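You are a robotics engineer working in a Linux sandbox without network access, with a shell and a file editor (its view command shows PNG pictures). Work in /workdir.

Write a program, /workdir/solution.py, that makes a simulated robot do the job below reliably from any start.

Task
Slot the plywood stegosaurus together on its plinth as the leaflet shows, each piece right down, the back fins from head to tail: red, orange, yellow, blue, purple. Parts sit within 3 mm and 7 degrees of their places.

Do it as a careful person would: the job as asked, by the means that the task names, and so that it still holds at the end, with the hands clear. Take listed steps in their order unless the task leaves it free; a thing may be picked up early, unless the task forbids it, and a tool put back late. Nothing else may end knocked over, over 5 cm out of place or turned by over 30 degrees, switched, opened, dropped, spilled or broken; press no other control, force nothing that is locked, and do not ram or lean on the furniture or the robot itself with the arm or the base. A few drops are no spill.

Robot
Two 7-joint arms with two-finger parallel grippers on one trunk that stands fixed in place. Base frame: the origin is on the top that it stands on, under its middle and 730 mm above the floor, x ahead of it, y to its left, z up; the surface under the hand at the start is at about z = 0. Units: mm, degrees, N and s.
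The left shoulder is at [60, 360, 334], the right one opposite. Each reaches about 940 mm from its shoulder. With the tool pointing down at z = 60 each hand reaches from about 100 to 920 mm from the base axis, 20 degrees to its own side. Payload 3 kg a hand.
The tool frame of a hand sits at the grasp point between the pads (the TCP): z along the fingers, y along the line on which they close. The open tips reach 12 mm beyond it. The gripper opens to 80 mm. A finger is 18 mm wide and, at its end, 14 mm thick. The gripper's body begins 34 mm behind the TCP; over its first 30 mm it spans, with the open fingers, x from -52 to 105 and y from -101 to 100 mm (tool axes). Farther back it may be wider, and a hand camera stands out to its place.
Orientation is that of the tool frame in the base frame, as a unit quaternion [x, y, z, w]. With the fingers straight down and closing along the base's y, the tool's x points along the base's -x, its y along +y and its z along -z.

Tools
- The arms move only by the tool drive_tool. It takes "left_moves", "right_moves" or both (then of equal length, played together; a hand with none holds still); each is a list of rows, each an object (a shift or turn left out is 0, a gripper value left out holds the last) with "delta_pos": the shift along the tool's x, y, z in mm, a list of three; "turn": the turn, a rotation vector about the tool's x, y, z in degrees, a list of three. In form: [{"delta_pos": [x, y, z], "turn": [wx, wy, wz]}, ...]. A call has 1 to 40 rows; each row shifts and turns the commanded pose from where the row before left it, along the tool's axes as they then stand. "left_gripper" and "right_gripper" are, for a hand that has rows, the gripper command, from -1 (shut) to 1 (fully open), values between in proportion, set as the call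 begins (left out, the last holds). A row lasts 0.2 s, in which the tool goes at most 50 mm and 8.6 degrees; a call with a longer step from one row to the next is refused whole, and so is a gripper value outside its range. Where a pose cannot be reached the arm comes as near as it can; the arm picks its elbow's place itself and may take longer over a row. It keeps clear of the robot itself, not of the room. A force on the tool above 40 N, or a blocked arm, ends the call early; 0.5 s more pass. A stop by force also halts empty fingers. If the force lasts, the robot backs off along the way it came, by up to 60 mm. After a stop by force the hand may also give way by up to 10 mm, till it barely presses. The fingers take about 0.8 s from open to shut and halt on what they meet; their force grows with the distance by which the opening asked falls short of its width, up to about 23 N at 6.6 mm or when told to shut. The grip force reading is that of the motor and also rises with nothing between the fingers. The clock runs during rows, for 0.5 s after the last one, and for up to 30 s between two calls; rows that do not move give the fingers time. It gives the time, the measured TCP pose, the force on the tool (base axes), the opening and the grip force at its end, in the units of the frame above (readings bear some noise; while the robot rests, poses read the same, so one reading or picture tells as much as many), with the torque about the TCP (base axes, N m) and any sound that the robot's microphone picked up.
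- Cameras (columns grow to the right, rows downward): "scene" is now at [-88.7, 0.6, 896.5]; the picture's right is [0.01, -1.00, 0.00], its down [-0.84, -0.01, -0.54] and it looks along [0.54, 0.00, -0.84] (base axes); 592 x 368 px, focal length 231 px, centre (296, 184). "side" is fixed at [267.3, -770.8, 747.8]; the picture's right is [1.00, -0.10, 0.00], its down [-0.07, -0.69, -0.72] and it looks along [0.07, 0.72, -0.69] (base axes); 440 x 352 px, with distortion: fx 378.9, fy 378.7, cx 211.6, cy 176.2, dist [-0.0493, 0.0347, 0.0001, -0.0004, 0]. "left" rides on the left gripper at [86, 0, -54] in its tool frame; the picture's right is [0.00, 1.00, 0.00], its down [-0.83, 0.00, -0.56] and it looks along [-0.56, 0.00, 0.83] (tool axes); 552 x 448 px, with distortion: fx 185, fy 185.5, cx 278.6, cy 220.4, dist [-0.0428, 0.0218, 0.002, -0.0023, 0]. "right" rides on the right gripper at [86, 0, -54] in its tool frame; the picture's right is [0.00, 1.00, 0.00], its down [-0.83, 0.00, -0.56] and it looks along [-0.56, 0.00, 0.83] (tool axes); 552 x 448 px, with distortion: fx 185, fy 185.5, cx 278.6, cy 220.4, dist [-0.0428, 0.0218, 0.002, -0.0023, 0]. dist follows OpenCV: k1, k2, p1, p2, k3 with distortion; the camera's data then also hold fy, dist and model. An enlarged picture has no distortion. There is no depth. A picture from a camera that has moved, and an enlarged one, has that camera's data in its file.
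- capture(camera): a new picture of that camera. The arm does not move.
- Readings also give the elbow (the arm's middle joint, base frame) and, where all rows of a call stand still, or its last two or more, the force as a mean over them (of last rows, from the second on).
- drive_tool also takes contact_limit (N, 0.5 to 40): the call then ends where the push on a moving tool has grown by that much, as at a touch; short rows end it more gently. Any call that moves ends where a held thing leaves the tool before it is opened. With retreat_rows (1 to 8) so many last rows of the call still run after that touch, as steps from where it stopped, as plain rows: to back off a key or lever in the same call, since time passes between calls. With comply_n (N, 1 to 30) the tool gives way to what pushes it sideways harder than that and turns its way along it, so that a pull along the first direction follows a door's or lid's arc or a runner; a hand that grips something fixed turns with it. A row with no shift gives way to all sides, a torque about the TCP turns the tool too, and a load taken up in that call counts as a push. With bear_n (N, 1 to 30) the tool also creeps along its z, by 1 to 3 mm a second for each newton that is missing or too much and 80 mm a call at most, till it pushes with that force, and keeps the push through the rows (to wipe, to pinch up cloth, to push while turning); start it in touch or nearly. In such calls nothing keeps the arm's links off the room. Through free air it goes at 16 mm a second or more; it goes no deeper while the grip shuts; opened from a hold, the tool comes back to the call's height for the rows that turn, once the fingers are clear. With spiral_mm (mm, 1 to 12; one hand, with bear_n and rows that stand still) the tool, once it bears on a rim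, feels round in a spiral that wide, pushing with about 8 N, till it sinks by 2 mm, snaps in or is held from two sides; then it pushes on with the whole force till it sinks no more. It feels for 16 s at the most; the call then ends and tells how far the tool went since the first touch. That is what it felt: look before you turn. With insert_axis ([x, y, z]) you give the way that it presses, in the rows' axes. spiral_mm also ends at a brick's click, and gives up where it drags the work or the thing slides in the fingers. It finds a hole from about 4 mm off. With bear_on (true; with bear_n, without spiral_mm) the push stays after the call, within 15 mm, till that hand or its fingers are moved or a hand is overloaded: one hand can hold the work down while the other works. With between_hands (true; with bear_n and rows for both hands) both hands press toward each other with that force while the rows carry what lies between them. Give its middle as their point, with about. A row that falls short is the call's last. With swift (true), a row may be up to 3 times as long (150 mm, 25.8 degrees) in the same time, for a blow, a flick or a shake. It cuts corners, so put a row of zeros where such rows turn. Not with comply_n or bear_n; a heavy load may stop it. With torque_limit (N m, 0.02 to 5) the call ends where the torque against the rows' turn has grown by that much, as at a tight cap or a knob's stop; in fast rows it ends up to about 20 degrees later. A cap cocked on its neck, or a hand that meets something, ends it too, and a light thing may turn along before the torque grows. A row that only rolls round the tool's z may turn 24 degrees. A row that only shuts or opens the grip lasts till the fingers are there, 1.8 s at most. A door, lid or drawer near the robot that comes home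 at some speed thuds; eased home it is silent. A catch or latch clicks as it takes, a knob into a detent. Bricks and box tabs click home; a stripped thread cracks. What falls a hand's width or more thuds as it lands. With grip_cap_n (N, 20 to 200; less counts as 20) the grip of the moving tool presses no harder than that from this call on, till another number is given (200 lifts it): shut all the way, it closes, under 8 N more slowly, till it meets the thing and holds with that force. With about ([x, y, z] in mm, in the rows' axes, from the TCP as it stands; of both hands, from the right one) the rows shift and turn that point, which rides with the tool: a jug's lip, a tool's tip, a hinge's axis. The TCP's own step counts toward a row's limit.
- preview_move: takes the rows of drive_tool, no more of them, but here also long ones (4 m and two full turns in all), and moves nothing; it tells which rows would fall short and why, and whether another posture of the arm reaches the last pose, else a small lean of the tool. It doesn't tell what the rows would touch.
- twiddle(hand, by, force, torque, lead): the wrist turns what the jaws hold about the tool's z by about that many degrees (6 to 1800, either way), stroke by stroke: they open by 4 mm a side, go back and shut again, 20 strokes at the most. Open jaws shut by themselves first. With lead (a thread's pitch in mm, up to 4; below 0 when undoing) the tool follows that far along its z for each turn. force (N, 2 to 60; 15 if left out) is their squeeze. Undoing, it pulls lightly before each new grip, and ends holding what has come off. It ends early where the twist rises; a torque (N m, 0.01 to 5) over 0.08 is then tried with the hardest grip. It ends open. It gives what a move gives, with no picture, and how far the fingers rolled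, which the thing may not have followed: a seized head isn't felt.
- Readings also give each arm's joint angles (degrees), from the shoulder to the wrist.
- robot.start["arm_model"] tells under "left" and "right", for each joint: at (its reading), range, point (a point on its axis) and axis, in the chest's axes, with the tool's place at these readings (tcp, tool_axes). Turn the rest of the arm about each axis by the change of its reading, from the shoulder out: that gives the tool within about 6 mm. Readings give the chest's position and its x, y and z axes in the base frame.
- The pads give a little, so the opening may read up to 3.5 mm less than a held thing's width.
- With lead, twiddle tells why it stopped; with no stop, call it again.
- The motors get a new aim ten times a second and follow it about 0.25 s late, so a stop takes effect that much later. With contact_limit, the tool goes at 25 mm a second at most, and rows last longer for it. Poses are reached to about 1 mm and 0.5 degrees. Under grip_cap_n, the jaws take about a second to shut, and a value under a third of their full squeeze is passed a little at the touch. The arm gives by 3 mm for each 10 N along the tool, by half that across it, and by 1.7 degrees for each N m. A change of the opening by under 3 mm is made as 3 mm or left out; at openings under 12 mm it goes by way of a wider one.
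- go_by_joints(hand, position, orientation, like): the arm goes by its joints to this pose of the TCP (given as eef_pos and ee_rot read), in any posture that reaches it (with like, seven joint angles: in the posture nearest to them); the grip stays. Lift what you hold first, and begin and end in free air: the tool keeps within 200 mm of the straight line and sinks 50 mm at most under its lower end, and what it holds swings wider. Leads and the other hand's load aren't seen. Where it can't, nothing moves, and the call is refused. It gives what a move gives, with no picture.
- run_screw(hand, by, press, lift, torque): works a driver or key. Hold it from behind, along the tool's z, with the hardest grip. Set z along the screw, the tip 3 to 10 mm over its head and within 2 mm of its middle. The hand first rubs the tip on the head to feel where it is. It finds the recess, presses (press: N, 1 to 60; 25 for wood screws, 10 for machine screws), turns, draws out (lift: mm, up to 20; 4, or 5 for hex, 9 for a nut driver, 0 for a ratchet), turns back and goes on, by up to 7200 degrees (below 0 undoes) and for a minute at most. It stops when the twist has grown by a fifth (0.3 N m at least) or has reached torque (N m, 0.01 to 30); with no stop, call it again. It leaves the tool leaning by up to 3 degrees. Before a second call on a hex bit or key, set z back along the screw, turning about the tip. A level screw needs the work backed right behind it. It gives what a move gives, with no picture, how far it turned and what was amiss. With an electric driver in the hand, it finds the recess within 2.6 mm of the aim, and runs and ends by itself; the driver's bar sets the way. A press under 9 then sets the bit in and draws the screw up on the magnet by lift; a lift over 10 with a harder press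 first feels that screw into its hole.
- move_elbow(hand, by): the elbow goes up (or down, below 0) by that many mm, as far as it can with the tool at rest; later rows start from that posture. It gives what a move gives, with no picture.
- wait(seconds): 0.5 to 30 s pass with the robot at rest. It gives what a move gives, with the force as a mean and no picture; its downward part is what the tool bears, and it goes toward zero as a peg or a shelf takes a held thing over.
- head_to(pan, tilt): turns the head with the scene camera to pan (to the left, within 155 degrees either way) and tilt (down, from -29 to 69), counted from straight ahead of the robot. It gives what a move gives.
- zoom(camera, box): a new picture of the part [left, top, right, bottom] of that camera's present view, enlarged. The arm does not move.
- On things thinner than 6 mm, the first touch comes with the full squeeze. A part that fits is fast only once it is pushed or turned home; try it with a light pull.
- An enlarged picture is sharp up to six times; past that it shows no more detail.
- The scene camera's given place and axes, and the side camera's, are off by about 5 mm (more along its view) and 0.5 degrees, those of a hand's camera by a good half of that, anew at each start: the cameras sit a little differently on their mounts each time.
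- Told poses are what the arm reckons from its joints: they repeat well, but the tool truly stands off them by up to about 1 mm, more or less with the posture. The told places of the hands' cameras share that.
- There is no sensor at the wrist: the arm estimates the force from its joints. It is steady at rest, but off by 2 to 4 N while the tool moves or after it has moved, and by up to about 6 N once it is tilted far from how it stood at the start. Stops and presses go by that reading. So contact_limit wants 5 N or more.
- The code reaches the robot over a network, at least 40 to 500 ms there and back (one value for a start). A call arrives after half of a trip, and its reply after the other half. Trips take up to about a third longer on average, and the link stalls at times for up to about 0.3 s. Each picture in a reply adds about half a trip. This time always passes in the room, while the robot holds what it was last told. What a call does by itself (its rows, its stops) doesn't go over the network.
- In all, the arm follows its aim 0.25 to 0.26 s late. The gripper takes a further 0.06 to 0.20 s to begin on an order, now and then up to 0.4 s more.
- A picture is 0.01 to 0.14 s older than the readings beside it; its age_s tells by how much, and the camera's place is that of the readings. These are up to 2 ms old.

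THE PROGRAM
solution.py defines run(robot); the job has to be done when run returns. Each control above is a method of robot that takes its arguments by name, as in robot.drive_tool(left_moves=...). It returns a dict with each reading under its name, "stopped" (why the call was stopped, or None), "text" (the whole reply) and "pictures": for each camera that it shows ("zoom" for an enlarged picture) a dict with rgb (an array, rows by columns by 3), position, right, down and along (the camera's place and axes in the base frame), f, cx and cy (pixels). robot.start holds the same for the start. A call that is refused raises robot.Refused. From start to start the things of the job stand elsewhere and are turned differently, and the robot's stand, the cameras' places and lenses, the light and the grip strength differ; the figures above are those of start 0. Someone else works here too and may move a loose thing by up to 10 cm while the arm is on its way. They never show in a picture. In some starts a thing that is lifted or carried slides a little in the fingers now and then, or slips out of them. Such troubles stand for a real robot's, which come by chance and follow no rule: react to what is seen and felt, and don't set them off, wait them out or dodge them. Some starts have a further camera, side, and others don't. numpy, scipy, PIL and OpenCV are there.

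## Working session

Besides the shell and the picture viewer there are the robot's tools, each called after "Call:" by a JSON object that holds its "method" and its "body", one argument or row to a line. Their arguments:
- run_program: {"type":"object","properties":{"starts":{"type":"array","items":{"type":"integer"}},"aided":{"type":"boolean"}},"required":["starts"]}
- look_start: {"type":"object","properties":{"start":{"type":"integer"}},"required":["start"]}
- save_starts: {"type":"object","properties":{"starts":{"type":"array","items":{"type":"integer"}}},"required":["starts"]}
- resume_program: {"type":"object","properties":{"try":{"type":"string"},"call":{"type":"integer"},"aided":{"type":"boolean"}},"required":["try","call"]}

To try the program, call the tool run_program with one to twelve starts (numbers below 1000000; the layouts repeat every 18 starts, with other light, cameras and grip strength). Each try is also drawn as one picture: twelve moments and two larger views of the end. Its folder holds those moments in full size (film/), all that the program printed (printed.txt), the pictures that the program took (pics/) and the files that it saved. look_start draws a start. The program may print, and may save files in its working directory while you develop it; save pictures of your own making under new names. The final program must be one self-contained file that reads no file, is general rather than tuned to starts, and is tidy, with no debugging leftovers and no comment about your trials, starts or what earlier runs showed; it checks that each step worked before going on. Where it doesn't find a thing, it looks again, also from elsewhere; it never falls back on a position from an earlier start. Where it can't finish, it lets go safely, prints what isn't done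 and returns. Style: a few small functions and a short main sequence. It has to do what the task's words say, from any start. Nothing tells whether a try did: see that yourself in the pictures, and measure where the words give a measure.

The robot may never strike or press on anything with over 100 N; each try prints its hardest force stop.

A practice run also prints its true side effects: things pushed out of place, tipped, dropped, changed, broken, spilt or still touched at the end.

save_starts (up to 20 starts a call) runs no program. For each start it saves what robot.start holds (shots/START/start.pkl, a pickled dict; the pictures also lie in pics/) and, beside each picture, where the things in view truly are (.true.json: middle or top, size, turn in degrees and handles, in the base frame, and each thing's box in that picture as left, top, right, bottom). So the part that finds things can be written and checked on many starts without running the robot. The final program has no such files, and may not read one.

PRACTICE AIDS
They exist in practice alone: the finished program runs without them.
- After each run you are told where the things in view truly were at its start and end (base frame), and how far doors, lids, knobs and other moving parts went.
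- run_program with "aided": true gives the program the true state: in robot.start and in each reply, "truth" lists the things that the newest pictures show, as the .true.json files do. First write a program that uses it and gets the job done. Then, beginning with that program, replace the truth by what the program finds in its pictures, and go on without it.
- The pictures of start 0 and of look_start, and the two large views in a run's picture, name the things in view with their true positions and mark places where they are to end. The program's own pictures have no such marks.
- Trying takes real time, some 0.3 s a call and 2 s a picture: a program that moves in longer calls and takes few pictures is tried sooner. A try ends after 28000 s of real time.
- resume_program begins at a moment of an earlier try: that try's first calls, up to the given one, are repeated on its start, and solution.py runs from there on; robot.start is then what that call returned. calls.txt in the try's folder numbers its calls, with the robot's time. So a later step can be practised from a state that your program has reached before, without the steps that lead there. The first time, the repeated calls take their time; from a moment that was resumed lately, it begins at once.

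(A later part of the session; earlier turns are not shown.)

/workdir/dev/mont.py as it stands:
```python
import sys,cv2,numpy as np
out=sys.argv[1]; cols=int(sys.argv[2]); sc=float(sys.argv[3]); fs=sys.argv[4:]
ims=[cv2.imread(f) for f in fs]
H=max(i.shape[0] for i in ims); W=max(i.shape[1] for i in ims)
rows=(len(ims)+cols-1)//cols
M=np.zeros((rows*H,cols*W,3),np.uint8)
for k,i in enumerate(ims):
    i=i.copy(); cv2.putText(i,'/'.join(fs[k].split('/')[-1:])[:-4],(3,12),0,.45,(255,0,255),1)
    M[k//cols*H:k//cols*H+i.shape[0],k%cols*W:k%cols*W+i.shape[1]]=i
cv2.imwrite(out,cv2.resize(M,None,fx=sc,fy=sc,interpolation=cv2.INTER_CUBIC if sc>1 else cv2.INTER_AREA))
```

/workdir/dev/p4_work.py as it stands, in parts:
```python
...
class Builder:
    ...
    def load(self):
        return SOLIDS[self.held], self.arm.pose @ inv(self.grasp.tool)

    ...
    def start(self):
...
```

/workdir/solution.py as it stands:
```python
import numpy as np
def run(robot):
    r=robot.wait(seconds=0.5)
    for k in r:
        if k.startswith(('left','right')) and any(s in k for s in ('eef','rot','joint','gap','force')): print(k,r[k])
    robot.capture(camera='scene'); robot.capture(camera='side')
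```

Call:
{"method": "resume_program", "body": {
  "try": "046_start91",
  "call": 750
}}

```text
start 91: the program ran to its end; ended at 1048 s after 3 calls; force stops 0; side effects: none; picture: runs/047_start91/film.png
truly, at the start (base frame, mm): leg piece middle [209.0, 182.0, 62.0], turned 16.0 degrees; leg piece middle [224.0, 128.0, 62.0], turned 16.0 degrees; stegosaurus body middle [436.0, -38.0, 57.0], turned -87.0 degrees; red back fin middle [347.0, -336.0, 38.0], turned -26.0 degrees; orange back fin middle [288.0, -455.0, 42.0], turned -26.0 degrees; yellow back fin middle [327.0, -376.0, 46.0], turned -26.0 degrees; blue back fin middle [366.0, -297.0, 44.0], turned -26.0 degrees; purple back fin middle [308.0, -415.0, 40.0], turned -26.0 degrees; stegosaurus leaflet middle [607.0, 206.0, 133.0], turned -90.0 degrees; body rack middle [436.0, -35.0, 12.0], turned 3.0 degrees; fin rack middle [327.0, -376.0, 12.0], turned -116.0 degrees; slate plinth middle [290.0, -50.0, 15.0], turned -90.0 degrees; leg rack middle [216.0, 155.0, 12.0], turned -74.0 degrees
truly, at the end (base frame, mm): leg piece middle [290.0, -100.0, 66.0], turned 180.0 degrees; leg piece middle [290.0, 0.0, 66.0], turned 0.0 degrees; stegosaurus body middle [290.0, -52.0, 120.0], turned -91.0 degrees; red back fin middle [291.0, 34.0, 136.0], turned 0.0 degrees; orange back fin middle [290.0, -8.0, 159.0], turned 0.0 degrees; yellow back fin middle [290.0, -50.0, 169.0], turned 0.0 degrees; blue back fin middle [290.0, -92.0, 161.0], turned -1.0 degrees; purple back fin middle [239.0, -205.0, 5.0], turned -79.0 degrees; fin rack middle [327.0, -376.0, 12.0], turned -117.0 degrees; slate plinth middle [290.0, -50.0, 15.0], turned -90.0 degrees; body rack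 middle [436.0, -35.0, 12.0], turned 3.0 degrees; letter p type block middle [340.0, -830.0, 12.0], turned -90.0 degrees; letter o type block middle [240.0, -830.0, 12.0], turned -90.0 degrees; leg rack middle [216.0, 156.0, 12.0], turned -74.0 degrees; star type block middle [140.0, -830.0, 12.0], turned -90.0 degrees; letter d type block middle [340.0, -905.0, 12.0], turned -90.0 degrees
left_eef_pos [243.8, -252.1, 14.5]
left_ee_rot [-0.492, 0.853, 0.088, 0.151]
left_wrist_force [-0.8, -0.9, -3.5]
left_mean force [-0.83, -0.91, -3.46]
left_finger_gap 0.0
left_gripper_force 19.2
left_joint angles [38.8, 66.2, 50.5, 85.9, -62.6, 76.1, -191.9]
right_eef_pos [329.8, -620.0, 339.8]
right_ee_rot [-0.002, 1.0, -0.001, 0.0]
right_wrist_force [1.4, -0.3, 1.8]
right_mean force [1.39, -0.24, 1.77]
right_finger_gap 79.4
right_gripper_force 0.0
right_joint angles [-41.8, -31.3, -1.9, 148.2, -1.2, 63.0, -43.1]
```

Call:
{"method": "resume_program", "body": {
  "try": "046_start91",
  "call": 757
}}

```text
start 91: the program ran to its end; ended at 1056 s after 3 calls; force stops 0; side effects: none; picture: runs/048_start91/film.png
truly, at the start (base frame, mm): leg piece middle [209.0, 182.0, 62.0], turned 16.0 degrees; leg piece middle [224.0, 128.0, 62.0], turned 16.0 degrees; stegosaurus body middle [436.0, -38.0, 57.0], turned -87.0 degrees; red back fin middle [347.0, -336.0, 38.0], turned -26.0 degrees; orange back fin middle [288.0, -455.0, 42.0], turned -26.0 degrees; yellow back fin middle [327.0, -376.0, 46.0], turned -26.0 degrees; blue back fin middle [366.0, -297.0, 44.0], turned -26.0 degrees; purple back fin middle [308.0, -415.0, 40.0], turned -26.0 degrees; stegosaurus leaflet middle [607.0, 206.0, 133.0], turned -90.0 degrees; body rack middle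 [436.0, -35.0, 12.0], turned 3.0 degrees; fin rack middle [327.0, -376.0, 12.0], turned -116.0 degrees; slate plinth middle [290.0, -50.0, 15.0], turned -90.0 degrees; leg rack middle [216.0, 155.0, 12.0], turned -74.0 degrees
truly, at the end (base frame, mm): leg piece middle [290.0, -100.0, 66.0], turned 180.0 degrees; leg piece middle [290.0, 0.0, 66.0], turned 0.0 degrees; stegosaurus body middle [290.0, -52.0, 120.0], turned -91.0 degrees; red back fin middle [291.0, 34.0, 136.0], turned 0.0 degrees; orange back fin middle [290.0, -8.0, 159.0], turned 0.0 degrees; yellow back fin middle [290.0, -50.0, 169.0], turned 0.0 degrees; blue back fin middle [290.0, -92.0, 161.0], turned -1.0 degrees; purple back fin middle [239.0, -205.0, 5.0], turned -79.0 degrees; fin rack middle [327.0, -376.0, 12.0], turned -117.0 degrees; slate plinth middle [290.0, -50.0, 15.0], turned -90.0 degrees; body rack middle [436.0, -35.0, 12.0], turned 3.0 degrees; letter p type block middle [340.0, -830.0, 12.0], turned -90.0 degrees; letter o type block middle [240.0, -830.0, 12.0], turned -90.0 degrees; leg rack middle [216.0, 156.0, 12.0], turned -74.0 degrees; star type block middle [140.0, -830.0, 12.0], turned -90.0 degrees; letter d type block middle [340.0, -905.0, 12.0], turned -90.0 degrees
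left_eef_pos [253.4, -252.0, 58.1]
left_ee_rot [-0.492, 0.853, 0.088, 0.151]
left_wrist_force [-1.4, -2.2, -1.6]
left_mean force [-1.45, -2.16, -1.58]
left_finger_gap 80.2
left_gripper_force 0.1
left_joint angles [36.9, 61.9, 52.5, 87.2, -60.0, 78.5, -193.7]
right_eef_pos [329.9, -620.0, 339.6]
right_ee_rot [-0.002, 1.0, -0.001, 0.0]
right_wrist_force [1.4, -0.2, 1.8]
right_mean force [1.36, -0.23, 1.77]
right_finger_gap 79.4
right_gripper_force 0.1
right_joint angles [-41.8, -31.3, -1.9, 148.2, -1.2, 63.0, -43.1]
```

```bash
cd /workdir && cp solution.py dev/peek.py && cp dev/final_v2.py solution.py && ls -d runs/* | tail -3; for r in $(ls -d runs/*start91 | tail -2); do ls $r/pics | grep png | tr '\n' ' '; done
```

```text
runs/046_start95
runs/047_start91
runs/048_start91
811_scene.png 812_side.png 820_scene.png 821_side.png 
```

```bash
cd /workdir && cat > solution.py <<'E'
import numpy as np
from scipy.spatial.transform import Rotation as R
def run(robot):
    r=robot.wait(seconds=0.5); M=R.from_quat(r['left_ee_rot']).as_matrix()
    for d in ((0,0,200),(0,30,200),(30,0,200),(-30,0,200),(0,-30,200),(40,40,200)):
        rows=[{'delta_pos':(M.T@np.array(d)/10).tolist()}]*10
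        print(d,robot.preview_move(left_moves=rows)['text'][:330 if d==(0,0,200) else 150])
    r=robot.drive_tool(left_moves=[{'delta_pos':(M.T@np.array((0,0,20))).tolist()}]*10); print(r['stopped'],r['left_eef_pos'],r['left_joint angles'])
E
P=runs/046_start90/pics; python dev/mont.py /tmp/m.png 6 0.42 $(for n in 414 423 426 448 457 460 501 509 512 535 538 546 574 577 597 601 609 629 632 663 666 682 688 694; do echo $P/${n}_zoom.png; done); python -c "
import pickle; d=pickle.load(open('shots/67/start.pkl','rb')); print(d['arm_model']['left']['range'])"
```

```text
[[-164.0, 164.0], [-99.0, 99.0], [-164.0, 164.0], [6.0, 174.0], [-164.0, 164.0], [-33.0, 179.0], [-209.0, 119.0]]
```

Call:
{"method": "resume_program", "body": {
  "try": "046_start91",
  "call": 757
}}

```text
start 91: the program ran to its end; ended at 1057 s after 8 calls; force stops 0; side effects: none; picture: runs/049_start91/film.png
truly, at the start (base frame, mm): leg piece middle [209.0, 182.0, 62.0], turned 16.0 degrees; leg piece middle [224.0, 128.0, 62.0], turned 16.0 degrees; stegosaurus body middle [436.0, -38.0, 57.0], turned -87.0 degrees; red back fin middle [347.0, -336.0, 38.0], turned -26.0 degrees; orange back fin middle [288.0, -455.0, 42.0], turned -26.0 degrees; yellow back fin middle [327.0, -376.0, 46.0], turned -26.0 degrees; blue back fin middle [366.0, -297.0, 44.0], turned -26.0 degrees; purple back fin middle [308.0, -415.0, 40.0], turned -26.0 degrees; stegosaurus leaflet middle [607.0, 206.0, 133.0], turned -90.0 degrees; body rack middle [436.0, -35.0, 12.0], turned 3.0 degrees; fin rack middle [327.0, -376.0, 12.0], turned -116.0 degrees; slate plinth middle [290.0, -50.0, 15.0], turned -90.0 degrees; leg rack middle [216.0, 155.0, 12.0], turned -74.0 degrees
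truly, at the end (base frame, mm): leg piece middle [290.0, -100.0, 66.0], turned 180.0 degrees; leg piece middle [290.0, 0.0, 66.0], turned 0.0 degrees; stegosaurus body middle [290.0, -52.0, 120.0], turned -91.0 degrees; red back fin middle [291.0, 34.0, 136.0], turned 0.0 degrees; orange back fin middle [290.0, -8.0, 159.0], turned 0.0 degrees; yellow back fin middle [290.0, -50.0, 169.0], turned 0.0 degrees; blue back fin middle [290.0, -92.0, 161.0], turned -1.0 degrees; purple back fin middle [239.0, -205.0, 5.0], turned -79.0 degrees; fin rack middle [327.0, -376.0, 12.0], turned -117.0 degrees; slate plinth middle [290.0, -50.0, 15.0], turned -90.0 degrees; body rack middle [436.0, -35.0, 12.0], turned 3.0 degrees; letter p type block middle [340.0, -830.0, 12.0], turned -90.0 degrees; letter o type block middle [240.0, -830.0, 12.0], turned -90.0 degrees; leg rack middle [216.0, 156.0, 12.0], turned -74.0 degrees; star type block middle [140.0, -830.0, 12.0], turned -90.0 degrees; letter d type block middle [340.0, -905.0, 12.0], turned -90.0 degrees
(0, 0, 200) left hand would fall short: row 1, 2, 3, 4, 5, 6, 7, 8, 9, 10 (row 1: the arm would meet the other arm; short by 20.0 mm and 0.0 degrees; no clear posture reaches the last pose from here; it does with the tool turned by [-13.0, 8.0, 0.0] degrees about the base axes)
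(0, 30, 200) left hand would fall short: row 1, 2, 3, 4, 5, 6, 7, 8, 9, 10 (row 1: the arm would meet the other arm; short by 20.0 mm and 0.0 degrees; no clear pos
(30, 0, 200) left hand would fall short: row 1, 2, 3, 4, 5, 6, 7, 8, 9, 10 (row 1: the arm would meet the other arm; short by 20.0 mm and 0.0 degrees; another post
(-30, 0, 200) left hand would fall short: row 1, 2, 3, 4, 5, 6, 7, 8, 9, 10 (row 1: the arm would meet the other arm; short by 20.0 mm and 0.0 degrees; no clear pos
(0, -30, 200) left hand would fall short: row 1, 2, 3, 4, 5, 6, 7, 8, 9, 10 (row 1: the arm would meet the other arm; short by 20.0 mm and 0.0 degrees; no clear pos
(40, 40, 200) left hand would fall short: row 2, 3, 4, 5, 6, 7, 8, 9, 10 (row 2: the arm would meet the other arm; short by 21.0 mm and 0.0 degrees; another posture
None [253.4, -252.0, 58.1] [36.9, 61.9, 52.5, 87.2, -60.0, 78.5, -193.7]
```

```bash
cd /workdir && cp dev/final_v2.py solution.py
```

```text
(no output)
```

View /tmp/m.png

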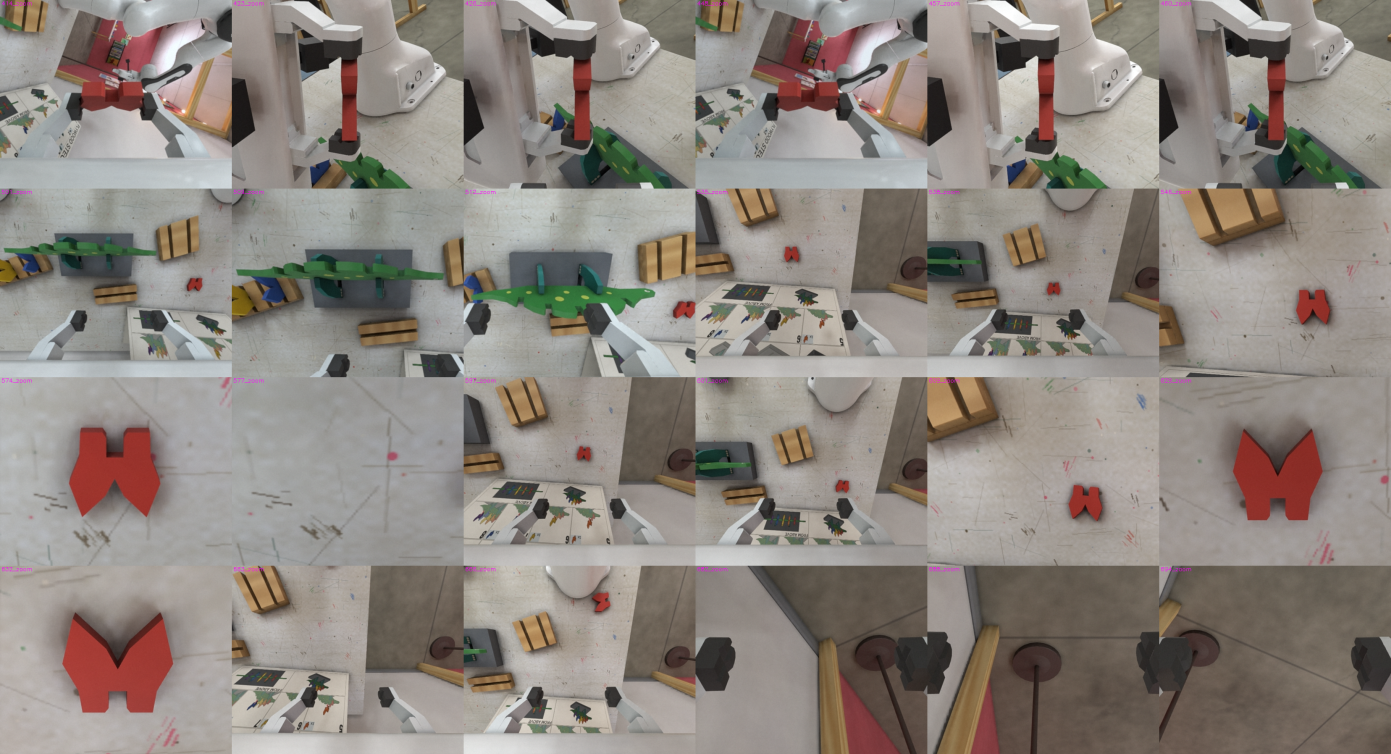

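```bash
cd /workdir; wc -l dev/p*.py solution.py; cat dev/p3_arm.py
```

```text
    27 dev/p0_debug.py
   238 dev/p1_geometry.py
   303 dev/p2_v4.py
   336 dev/p2_v8.py
   337 dev/p2_vision.py
   236 dev/p3_arm.py
   206 dev/p3_v3.py
   215 dev/p3_v4.py
   220 dev/p3_v7.py
    33 dev/p4_exp.py
   293 dev/p4_v1.py
   322 dev/p4_v2.py
   596 dev/p4_v3.py
   644 dev/p4_v4.py
   765 dev/p4_v5.py
   805 dev/p4_v6.py
   822 dev/p4_v7.py
   869 dev/p4_v8.py
   871 dev/p4_work.py
    78 dev/p5_inject.py
    22 dev/p6_probe.py
     6 dev/peek.py
    10 dev/pm.py
  1640 solution.py
  9894 total

# ---------------------------------------------------------------- arms

HAND_BALLS = np.array([(0, y, -55, 24) for y in (-80, -40, 0, 40, 80)] +
                      [(0, 0, -3, 16), (88, 0, -58, 22), (-40, 0, -62, 24)], float)
LINK_RADII = np.array([62, 62, 62, 62, 55, 52, 50, 50, 52, 52, 52, 52, 48, 50], float)
MAST = np.array([(0, 0, z, 45) for z in range(0, 900, 50)], float)
TOO_COSTLY = 60
DOWN = turn(y=180)


class Arm:
    """One arm's kinematics, for many postures at once, and its moves."""

    def __init__(self, robot, hand):
        self.robot, self.hand = robot, hand
        model, chest = robot.start['arm_model'][hand], np.array(robot.start['chest position'])
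        self.zero, self.limits = np.radians(model['at']), np.radians(model['range']).T
        self.points = np.array(model['point']) + chest
        self.axes = np.array(model['axis']) / norm(model['axis'], axis=1)[:, None]
        self.home = shift(*(chest + model['tcp']))
        self.home[:3, :3] = Rotation.from_matrix(np.transpose(model['tool_axes'])).as_matrix()
        self.side = np.sign(self.points[0, 1])
        self.base = np.array([(*self.points[0, :2], z, 78) for z in range(40, 360, 60)])
        self.seeds = np.random.default_rng(0).uniform(*self.limits, (160, 7)) * (0.7, 1, 0.5, 1, 1, 1, 1)
        self.berth = shift(330, self.side * 620, 340) @ DOWN
        postures, ok = self.solve(self.berth, self.seeds, 35)
        self.rest = min(postures[ok], key=lambda posture: abs(posture[2::2]).sum())
        self.note(robot.start)
        self.aim = self.pose

    def note(self, reply):
        self.pose = shift(*reply[self.hand + '_eef_pos'])
        self.pose[:3, :3] = Rotation.from_quat(reply[self.hand + '_ee_rot']).as_matrix()
        self.posture = np.radians(reply[self.hand + '_joint angles'])
        self.gap = reply[self.hand + '_finger_gap']
        self.force = np.array(reply[self.hand + '_wrist_force'])  #D
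        self.stopped = reply['stopped']
        if self.stopped and 'as much as was asked' not in self.stopped: log('    STOP', self.hand, self.stopped, self.pose[:3, 3], self.gap, self.force, reply['clock'], reply.get('sound'))  #D

    def forward(self, postures):
        """The tool's poses, and each joint's point and axis."""
        axes_now, place = np.eye(3)[None], np.zeros((len(postures), 3))
        points, axes = [], []
        for point, axis, angle in zip(self.points, self.axes, (postures - self.zero).T[..., None, None]):
            points.append(axes_now @ point + place)
            axes.append(axes_now @ axis + 0 * place)
            spin = np.cross(np.eye(3), axis)
            axes_now = axes_now @ (np.eye(3) + np.sin(angle) * spin + (1 - np.cos(angle)) * (spin @ spin))
            place = points[-1] - axes_now @ point
        links = np.tile(np.eye(4), (len(postures), 1, 1))
        links[:, :3, :3], links[:, :3, 3] = axes_now, place
        return links @ self.home, np.stack(points, 1), np.stack(axes, 1)

    def solve(self, goal, postures, rounds):
        """Draws the postures to the goal; tells which got there."""
        for _ in range(rounds):
            tools, points, axes = self.forward(postures)
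            twist = Rotation.from_matrix(goal[:3, :3] @ tools[:, :3, :3].transpose(0, 2, 1)).as_rotvec()
            miss = np.c_[(goal[:3, 3] - tools[:, :3, 3]) / 300, twist]
            slope = np.concatenate([np.cross(axes, tools[:, None, :3, 3] - points) / 300, axes], 2)
            pull = np.linalg.solve(slope.transpose(0, 2, 1) @ slope + 1e-3 * np.eye(6), miss[..., None])
            step = (slope @ pull)[..., 0]
            step /= np.maximum(1, 2 * abs(step).max(1, keepdims=True))
            postures = (postures + step).clip(self.limits[0] + 0.02, self.limits[1] - 0.02)
        return postures, norm(miss, axis=1) < 3e-3

    def balls(self, postures, load=()):
        """Balls (x, y, z, radius) that cover the links, then the hand and its load."""
        tools, points, axes = self.forward(postures)
        shoulder, upper, elbow, wrist = (points[:, j] for j in (0, 2, 3, 4))
        fore = axes[:, 4] * np.sign(np.sum(axes[:, 4] * (wrist - elbow), 1, keepdims=True))
        tcp, down = tools[:, :3, 3], tools[:, :3, 2]
        links = [(shoulder + upper) / 2, (shoulder + 3 * upper) / 4, elbow + 40 * axes[:, 3], elbow - 40 * axes[:, 3],
                 wrist - 300 * fore, wrist - 210 * fore, wrist - 120 * fore + 45 * axes[:, 5],
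                 wrist - 120 * fore - 45 * axes[:, 5], wrist + 55 * axes[:, 5], wrist - 55 * axes[:, 5], wrist,
                 tcp - 207 * down, tcp - 255 * down, tcp - 140 * down]
        carried = np.array([*HAND_BALLS, *load])
        hand = tcp[:, None] + carried[:, :3] @ tools[:, :3, :3].transpose(0, 2, 1)
        centres = np.concatenate([np.stack(links, 1), hand], 1)
        radii = np.broadcast_to(np.r_[LINK_RADII, carried[:, 3]][:, None], (*centres.shape[:2], 1))
        return np.concatenate([centres, radii], 2)

    def slide(self, goal, speed=30.0, gap=None, **options):
        """Takes the tool straight to the goal, at so many mm a row; tells whether nothing stopped it."""
        if gap is not None:
            options[self.hand + '_gripper'] = min(gap / 40 - 1, 1)
        self.note(self.robot.drive_tool(**{self.hand + '_moves': rows_between(self.aim, goal, speed)}, **options))
        self.aim = self.pose if self.stopped or not near(self.pose, goal, 12, 6) else goal
        return not self.stopped

    def move(self, goal, speed=30.0, **options):
        """The same where the way should be free."""
        if not self.slide(goal, speed, **options) or not near(self.pose, goal, 4, 3):
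            raise Trouble(f'the {self.hand} hand did not get there ({self.stopped})')

    def preview(self, poses):
        rows = [row for a, b in zip([self.aim, *poses], poses) for row in rows_between(a, b, 25, 40 // len(poses))]
        return self.robot.preview_move(**{self.hand + '_moves': rows})['text']

    def reaches(self, poses):
        """Whether the robot would let the tool go through these poses from where it is."""
        if 'every row is in reach' not in (text := self.preview(poses)): log('    PREVIEW', text[:300])  #D
        return 'every row is in reach' in text  #D
        return 'every row is in reach' in self.preview(poses)

    def barred(self, pose):
        """Whether the robot lets the tool have that pose in no posture at all."""
        if 'no clear posture' in self.preview([pose]): log('    BARRED', self.hand, six(pose))  #D
        else: return False  #D
        return 'no clear posture' in self.preview([pose])

    def steer(self, goal, mm, degrees):
        """Goes to the goal and takes out what the readings still show amiss."""
        self.move(goal, speed=6)
        for _ in range(4):
            if not near(self.pose, goal, mm, degrees):
                self.move(self.aim @ nudge(0.5 * np.concatenate(offset(self.pose, goal))))

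    def grip(self, gap):
        self.slide(self.aim, gap=gap)

    def swing(self, posture):
        """Takes the arm to the posture by its joints, else the tool straight there; tells whether it went."""
        goal = self.forward(posture[None])[0][0]
        try:
            self.note(self.robot.go_by_joints(
                hand=self.hand, position=goal[:3, 3].tolist(), like=np.degrees(posture).tolist(),
                orientation=Rotation.from_matrix(goal[:3, :3]).as_quat().tolist()))
            self.aim = self.pose if self.stopped else goal
        except self.robot.Refused:
            log('    REFUSED', self.hand, goal[:3, 3], np.degrees(posture))  #D
            if not self.reaches([goal]):
                return False
            self.slide(goal)
        if self.stopped:
            raise Trouble(f'the {self.hand} arm was stopped on its way ({self.stopped})')
        return True


def rows_between(start, goal, speed, most=40):
    moved, turned = offset(start, goal)
    count = int(min(most, max(1, np.ceil(norm(moved) / speed), np.ceil(norm(turned) / 7))))
    return [{'delta_pos': (turn(*(-turned * i / count))[:3, :3] @ moved / count).tolist(),
             'turn': (turned / count).tolist()} for i in range(count)]


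def least_gap(balls, others):
    gaps = norm(balls[:, :, None, :3] - others[:, :3], axis=3) - others[:, 3]
    return gaps.min(2) - balls[..., 3]


class Planner:
    """Chooses postures and ways that keep an arm off its stops, the walls, the other arm and the things.

    The other arm, the things and the load (in the tool's frame) are given as balls. The wall stands behind
    the plinth, and the leaflet before it on the left. With a load that dangles, the tool goes straight.
    """

    def __init__(self, arm, load, other, things, plinth, dangles):
        self.arm, self.load, self.other, self.things, self.dangles = arm, load, other, things, dangles
        self.wall_x, self.leaflet_y = (700, -np.inf) if plinth is None else (min(760, plinth[0, 3] + 465), plinth[1, 3])

    def strains(self, postures, meeting=False, passing=False):
        """A cost for each thing to keep off, by posture.

        At a meeting the two hands may come close; in passing, the hand and its load keep well over everything.
        """
        arm, balls = self.arm, self.arm.balls(postures, self.load if passing else ())
        x, y, z, radius = balls.transpose(2, 0, 1)
        count = len(LINK_RADII) - 1 if meeting else None
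        apart = least_gap(balls[:, :count], self.other[:count]).min(1)
        trunk = least_gap(balls, np.r_[arm.base * (1, -1, 1, 1), MAST]).min(1)
        own = least_gap(balls[:, 5:], arm.base).min(1)
        walls = (np.minimum(self.wall_x - x, 850 - abs(y)) - radius).min(1)
        leaflet = (np.max([0.87 * (450 - x) + 0.5 * z, z - 275, self.leaflet_y - y], 0) - radius).min(1)
        clear = np.minimum(least_gap(balls, self.things), z - radius - (115 if passing else 40))
        links, hand = (part.min(1) for part in np.split(clear, [len(LINK_RADII)], 1))
        margins = np.degrees(np.minimum(postures - arm.limits[0], arm.limits[1] - postures))
        return np.array([((wanted - have).clip(0) / scale) ** 2 for have, wanted, scale in (
            (apart, 85, 6), (apart, 130, 40), (trunk, 75, 10), (own, 65, 12), (walls, 50, 5), (leaflet, 20, 20),
            (links, 20, 4), (hand, 20 if passing else -np.inf, 6), (np.degrees(postures[:, 3]), 60, 8),
            *((margin, 14, 4) for margin in margins.T))])

    def postures(self, poses, meeting=False):
        """The postures at the first pose from which the arm follows the others, and their costs."""
        seeds = np.r_[[self.arm.posture, self.arm.rest], self.arm.seeds]
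        first, ok = self.arm.solve(poses[0], seeds[:1] if self.dangles else seeds, 35)
        first = now = first[ok]
        if not len(first):
            return first, np.zeros(0)
        costs = self.strains(first, meeting).sum(0)
        for pose in poses[1:]:
            later, ok = self.arm.solve(pose, now, 8)
            costs = np.maximum(costs, self.strains(later, meeting).sum(0) + np.where(ok, 0, np.inf))
            costs += 2 * (abs(later - now).max(1) - 0.4).clip(0)
            now = later
        return first[costs < TOO_COSTLY], costs[costs < TOO_COSTLY]

    def cost(self, poses, meeting=False):
        return self.postures(poses, meeting)[1].min(initial=np.inf)

    def route(self, goal):
        """Postures a short swing apart that lead to the goal and come no nearer to anything than its ends do."""
        rng, start = np.random.default_rng(1), self.arm.posture
        best, via, spread = np.inf, (start + goal) / 2, 0.0
        for _ in range(200):
            trial = (via + spread * rng.normal(size=7)).clip(*self.arm.limits)
            way = np.r_[np.linspace(start, trial, 14), np.linspace(trial, goal, 14)]
            strains = self.strains(way, passing=True)
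            excess = (strains - strains[:, [0, -1]].max(1, keepdims=True)).clip(0).sum(0)
            total = excess.max() + excess.mean() + 0.5 * norm(np.diff(way, axis=0), axis=1).sum()
            if total < best:
                best, via, worst = total, trial, excess.max()
            if worst < 0.5:
                break
            spread = rng.uniform(0.05, 0.6)
        if worst > 0.5: log('    route', worst)  #D
        legs = [(start, via), (via, goal)] if spread else [(start, goal)]
        return [step for a, b in legs for step in np.linspace(a, b, int(abs(b - a).max() / 0.6) + 2)[1:] if worst < 4]

    def go(self, goal):
        """Takes the arm to a posture, planning anew whenever it strays; tells whether it got there."""
        if self.dangles:
            tool = self.arm.forward(goal[None])[0][0]
            return self.arm.reaches([tool]) and self.arm.slide(tool, speed=12)
        for _ in range(3):
            for step in (steps := self.route(goal)):
                if not self.arm.swing(step):
                    return False
                if step is not steps[-1] and abs(self.arm.posture - step).max() > 0.25:
                    log('    STRAYED', np.degrees(self.arm.posture - step))  #D
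                    break
            else:
                return bool(steps)
        return False
```

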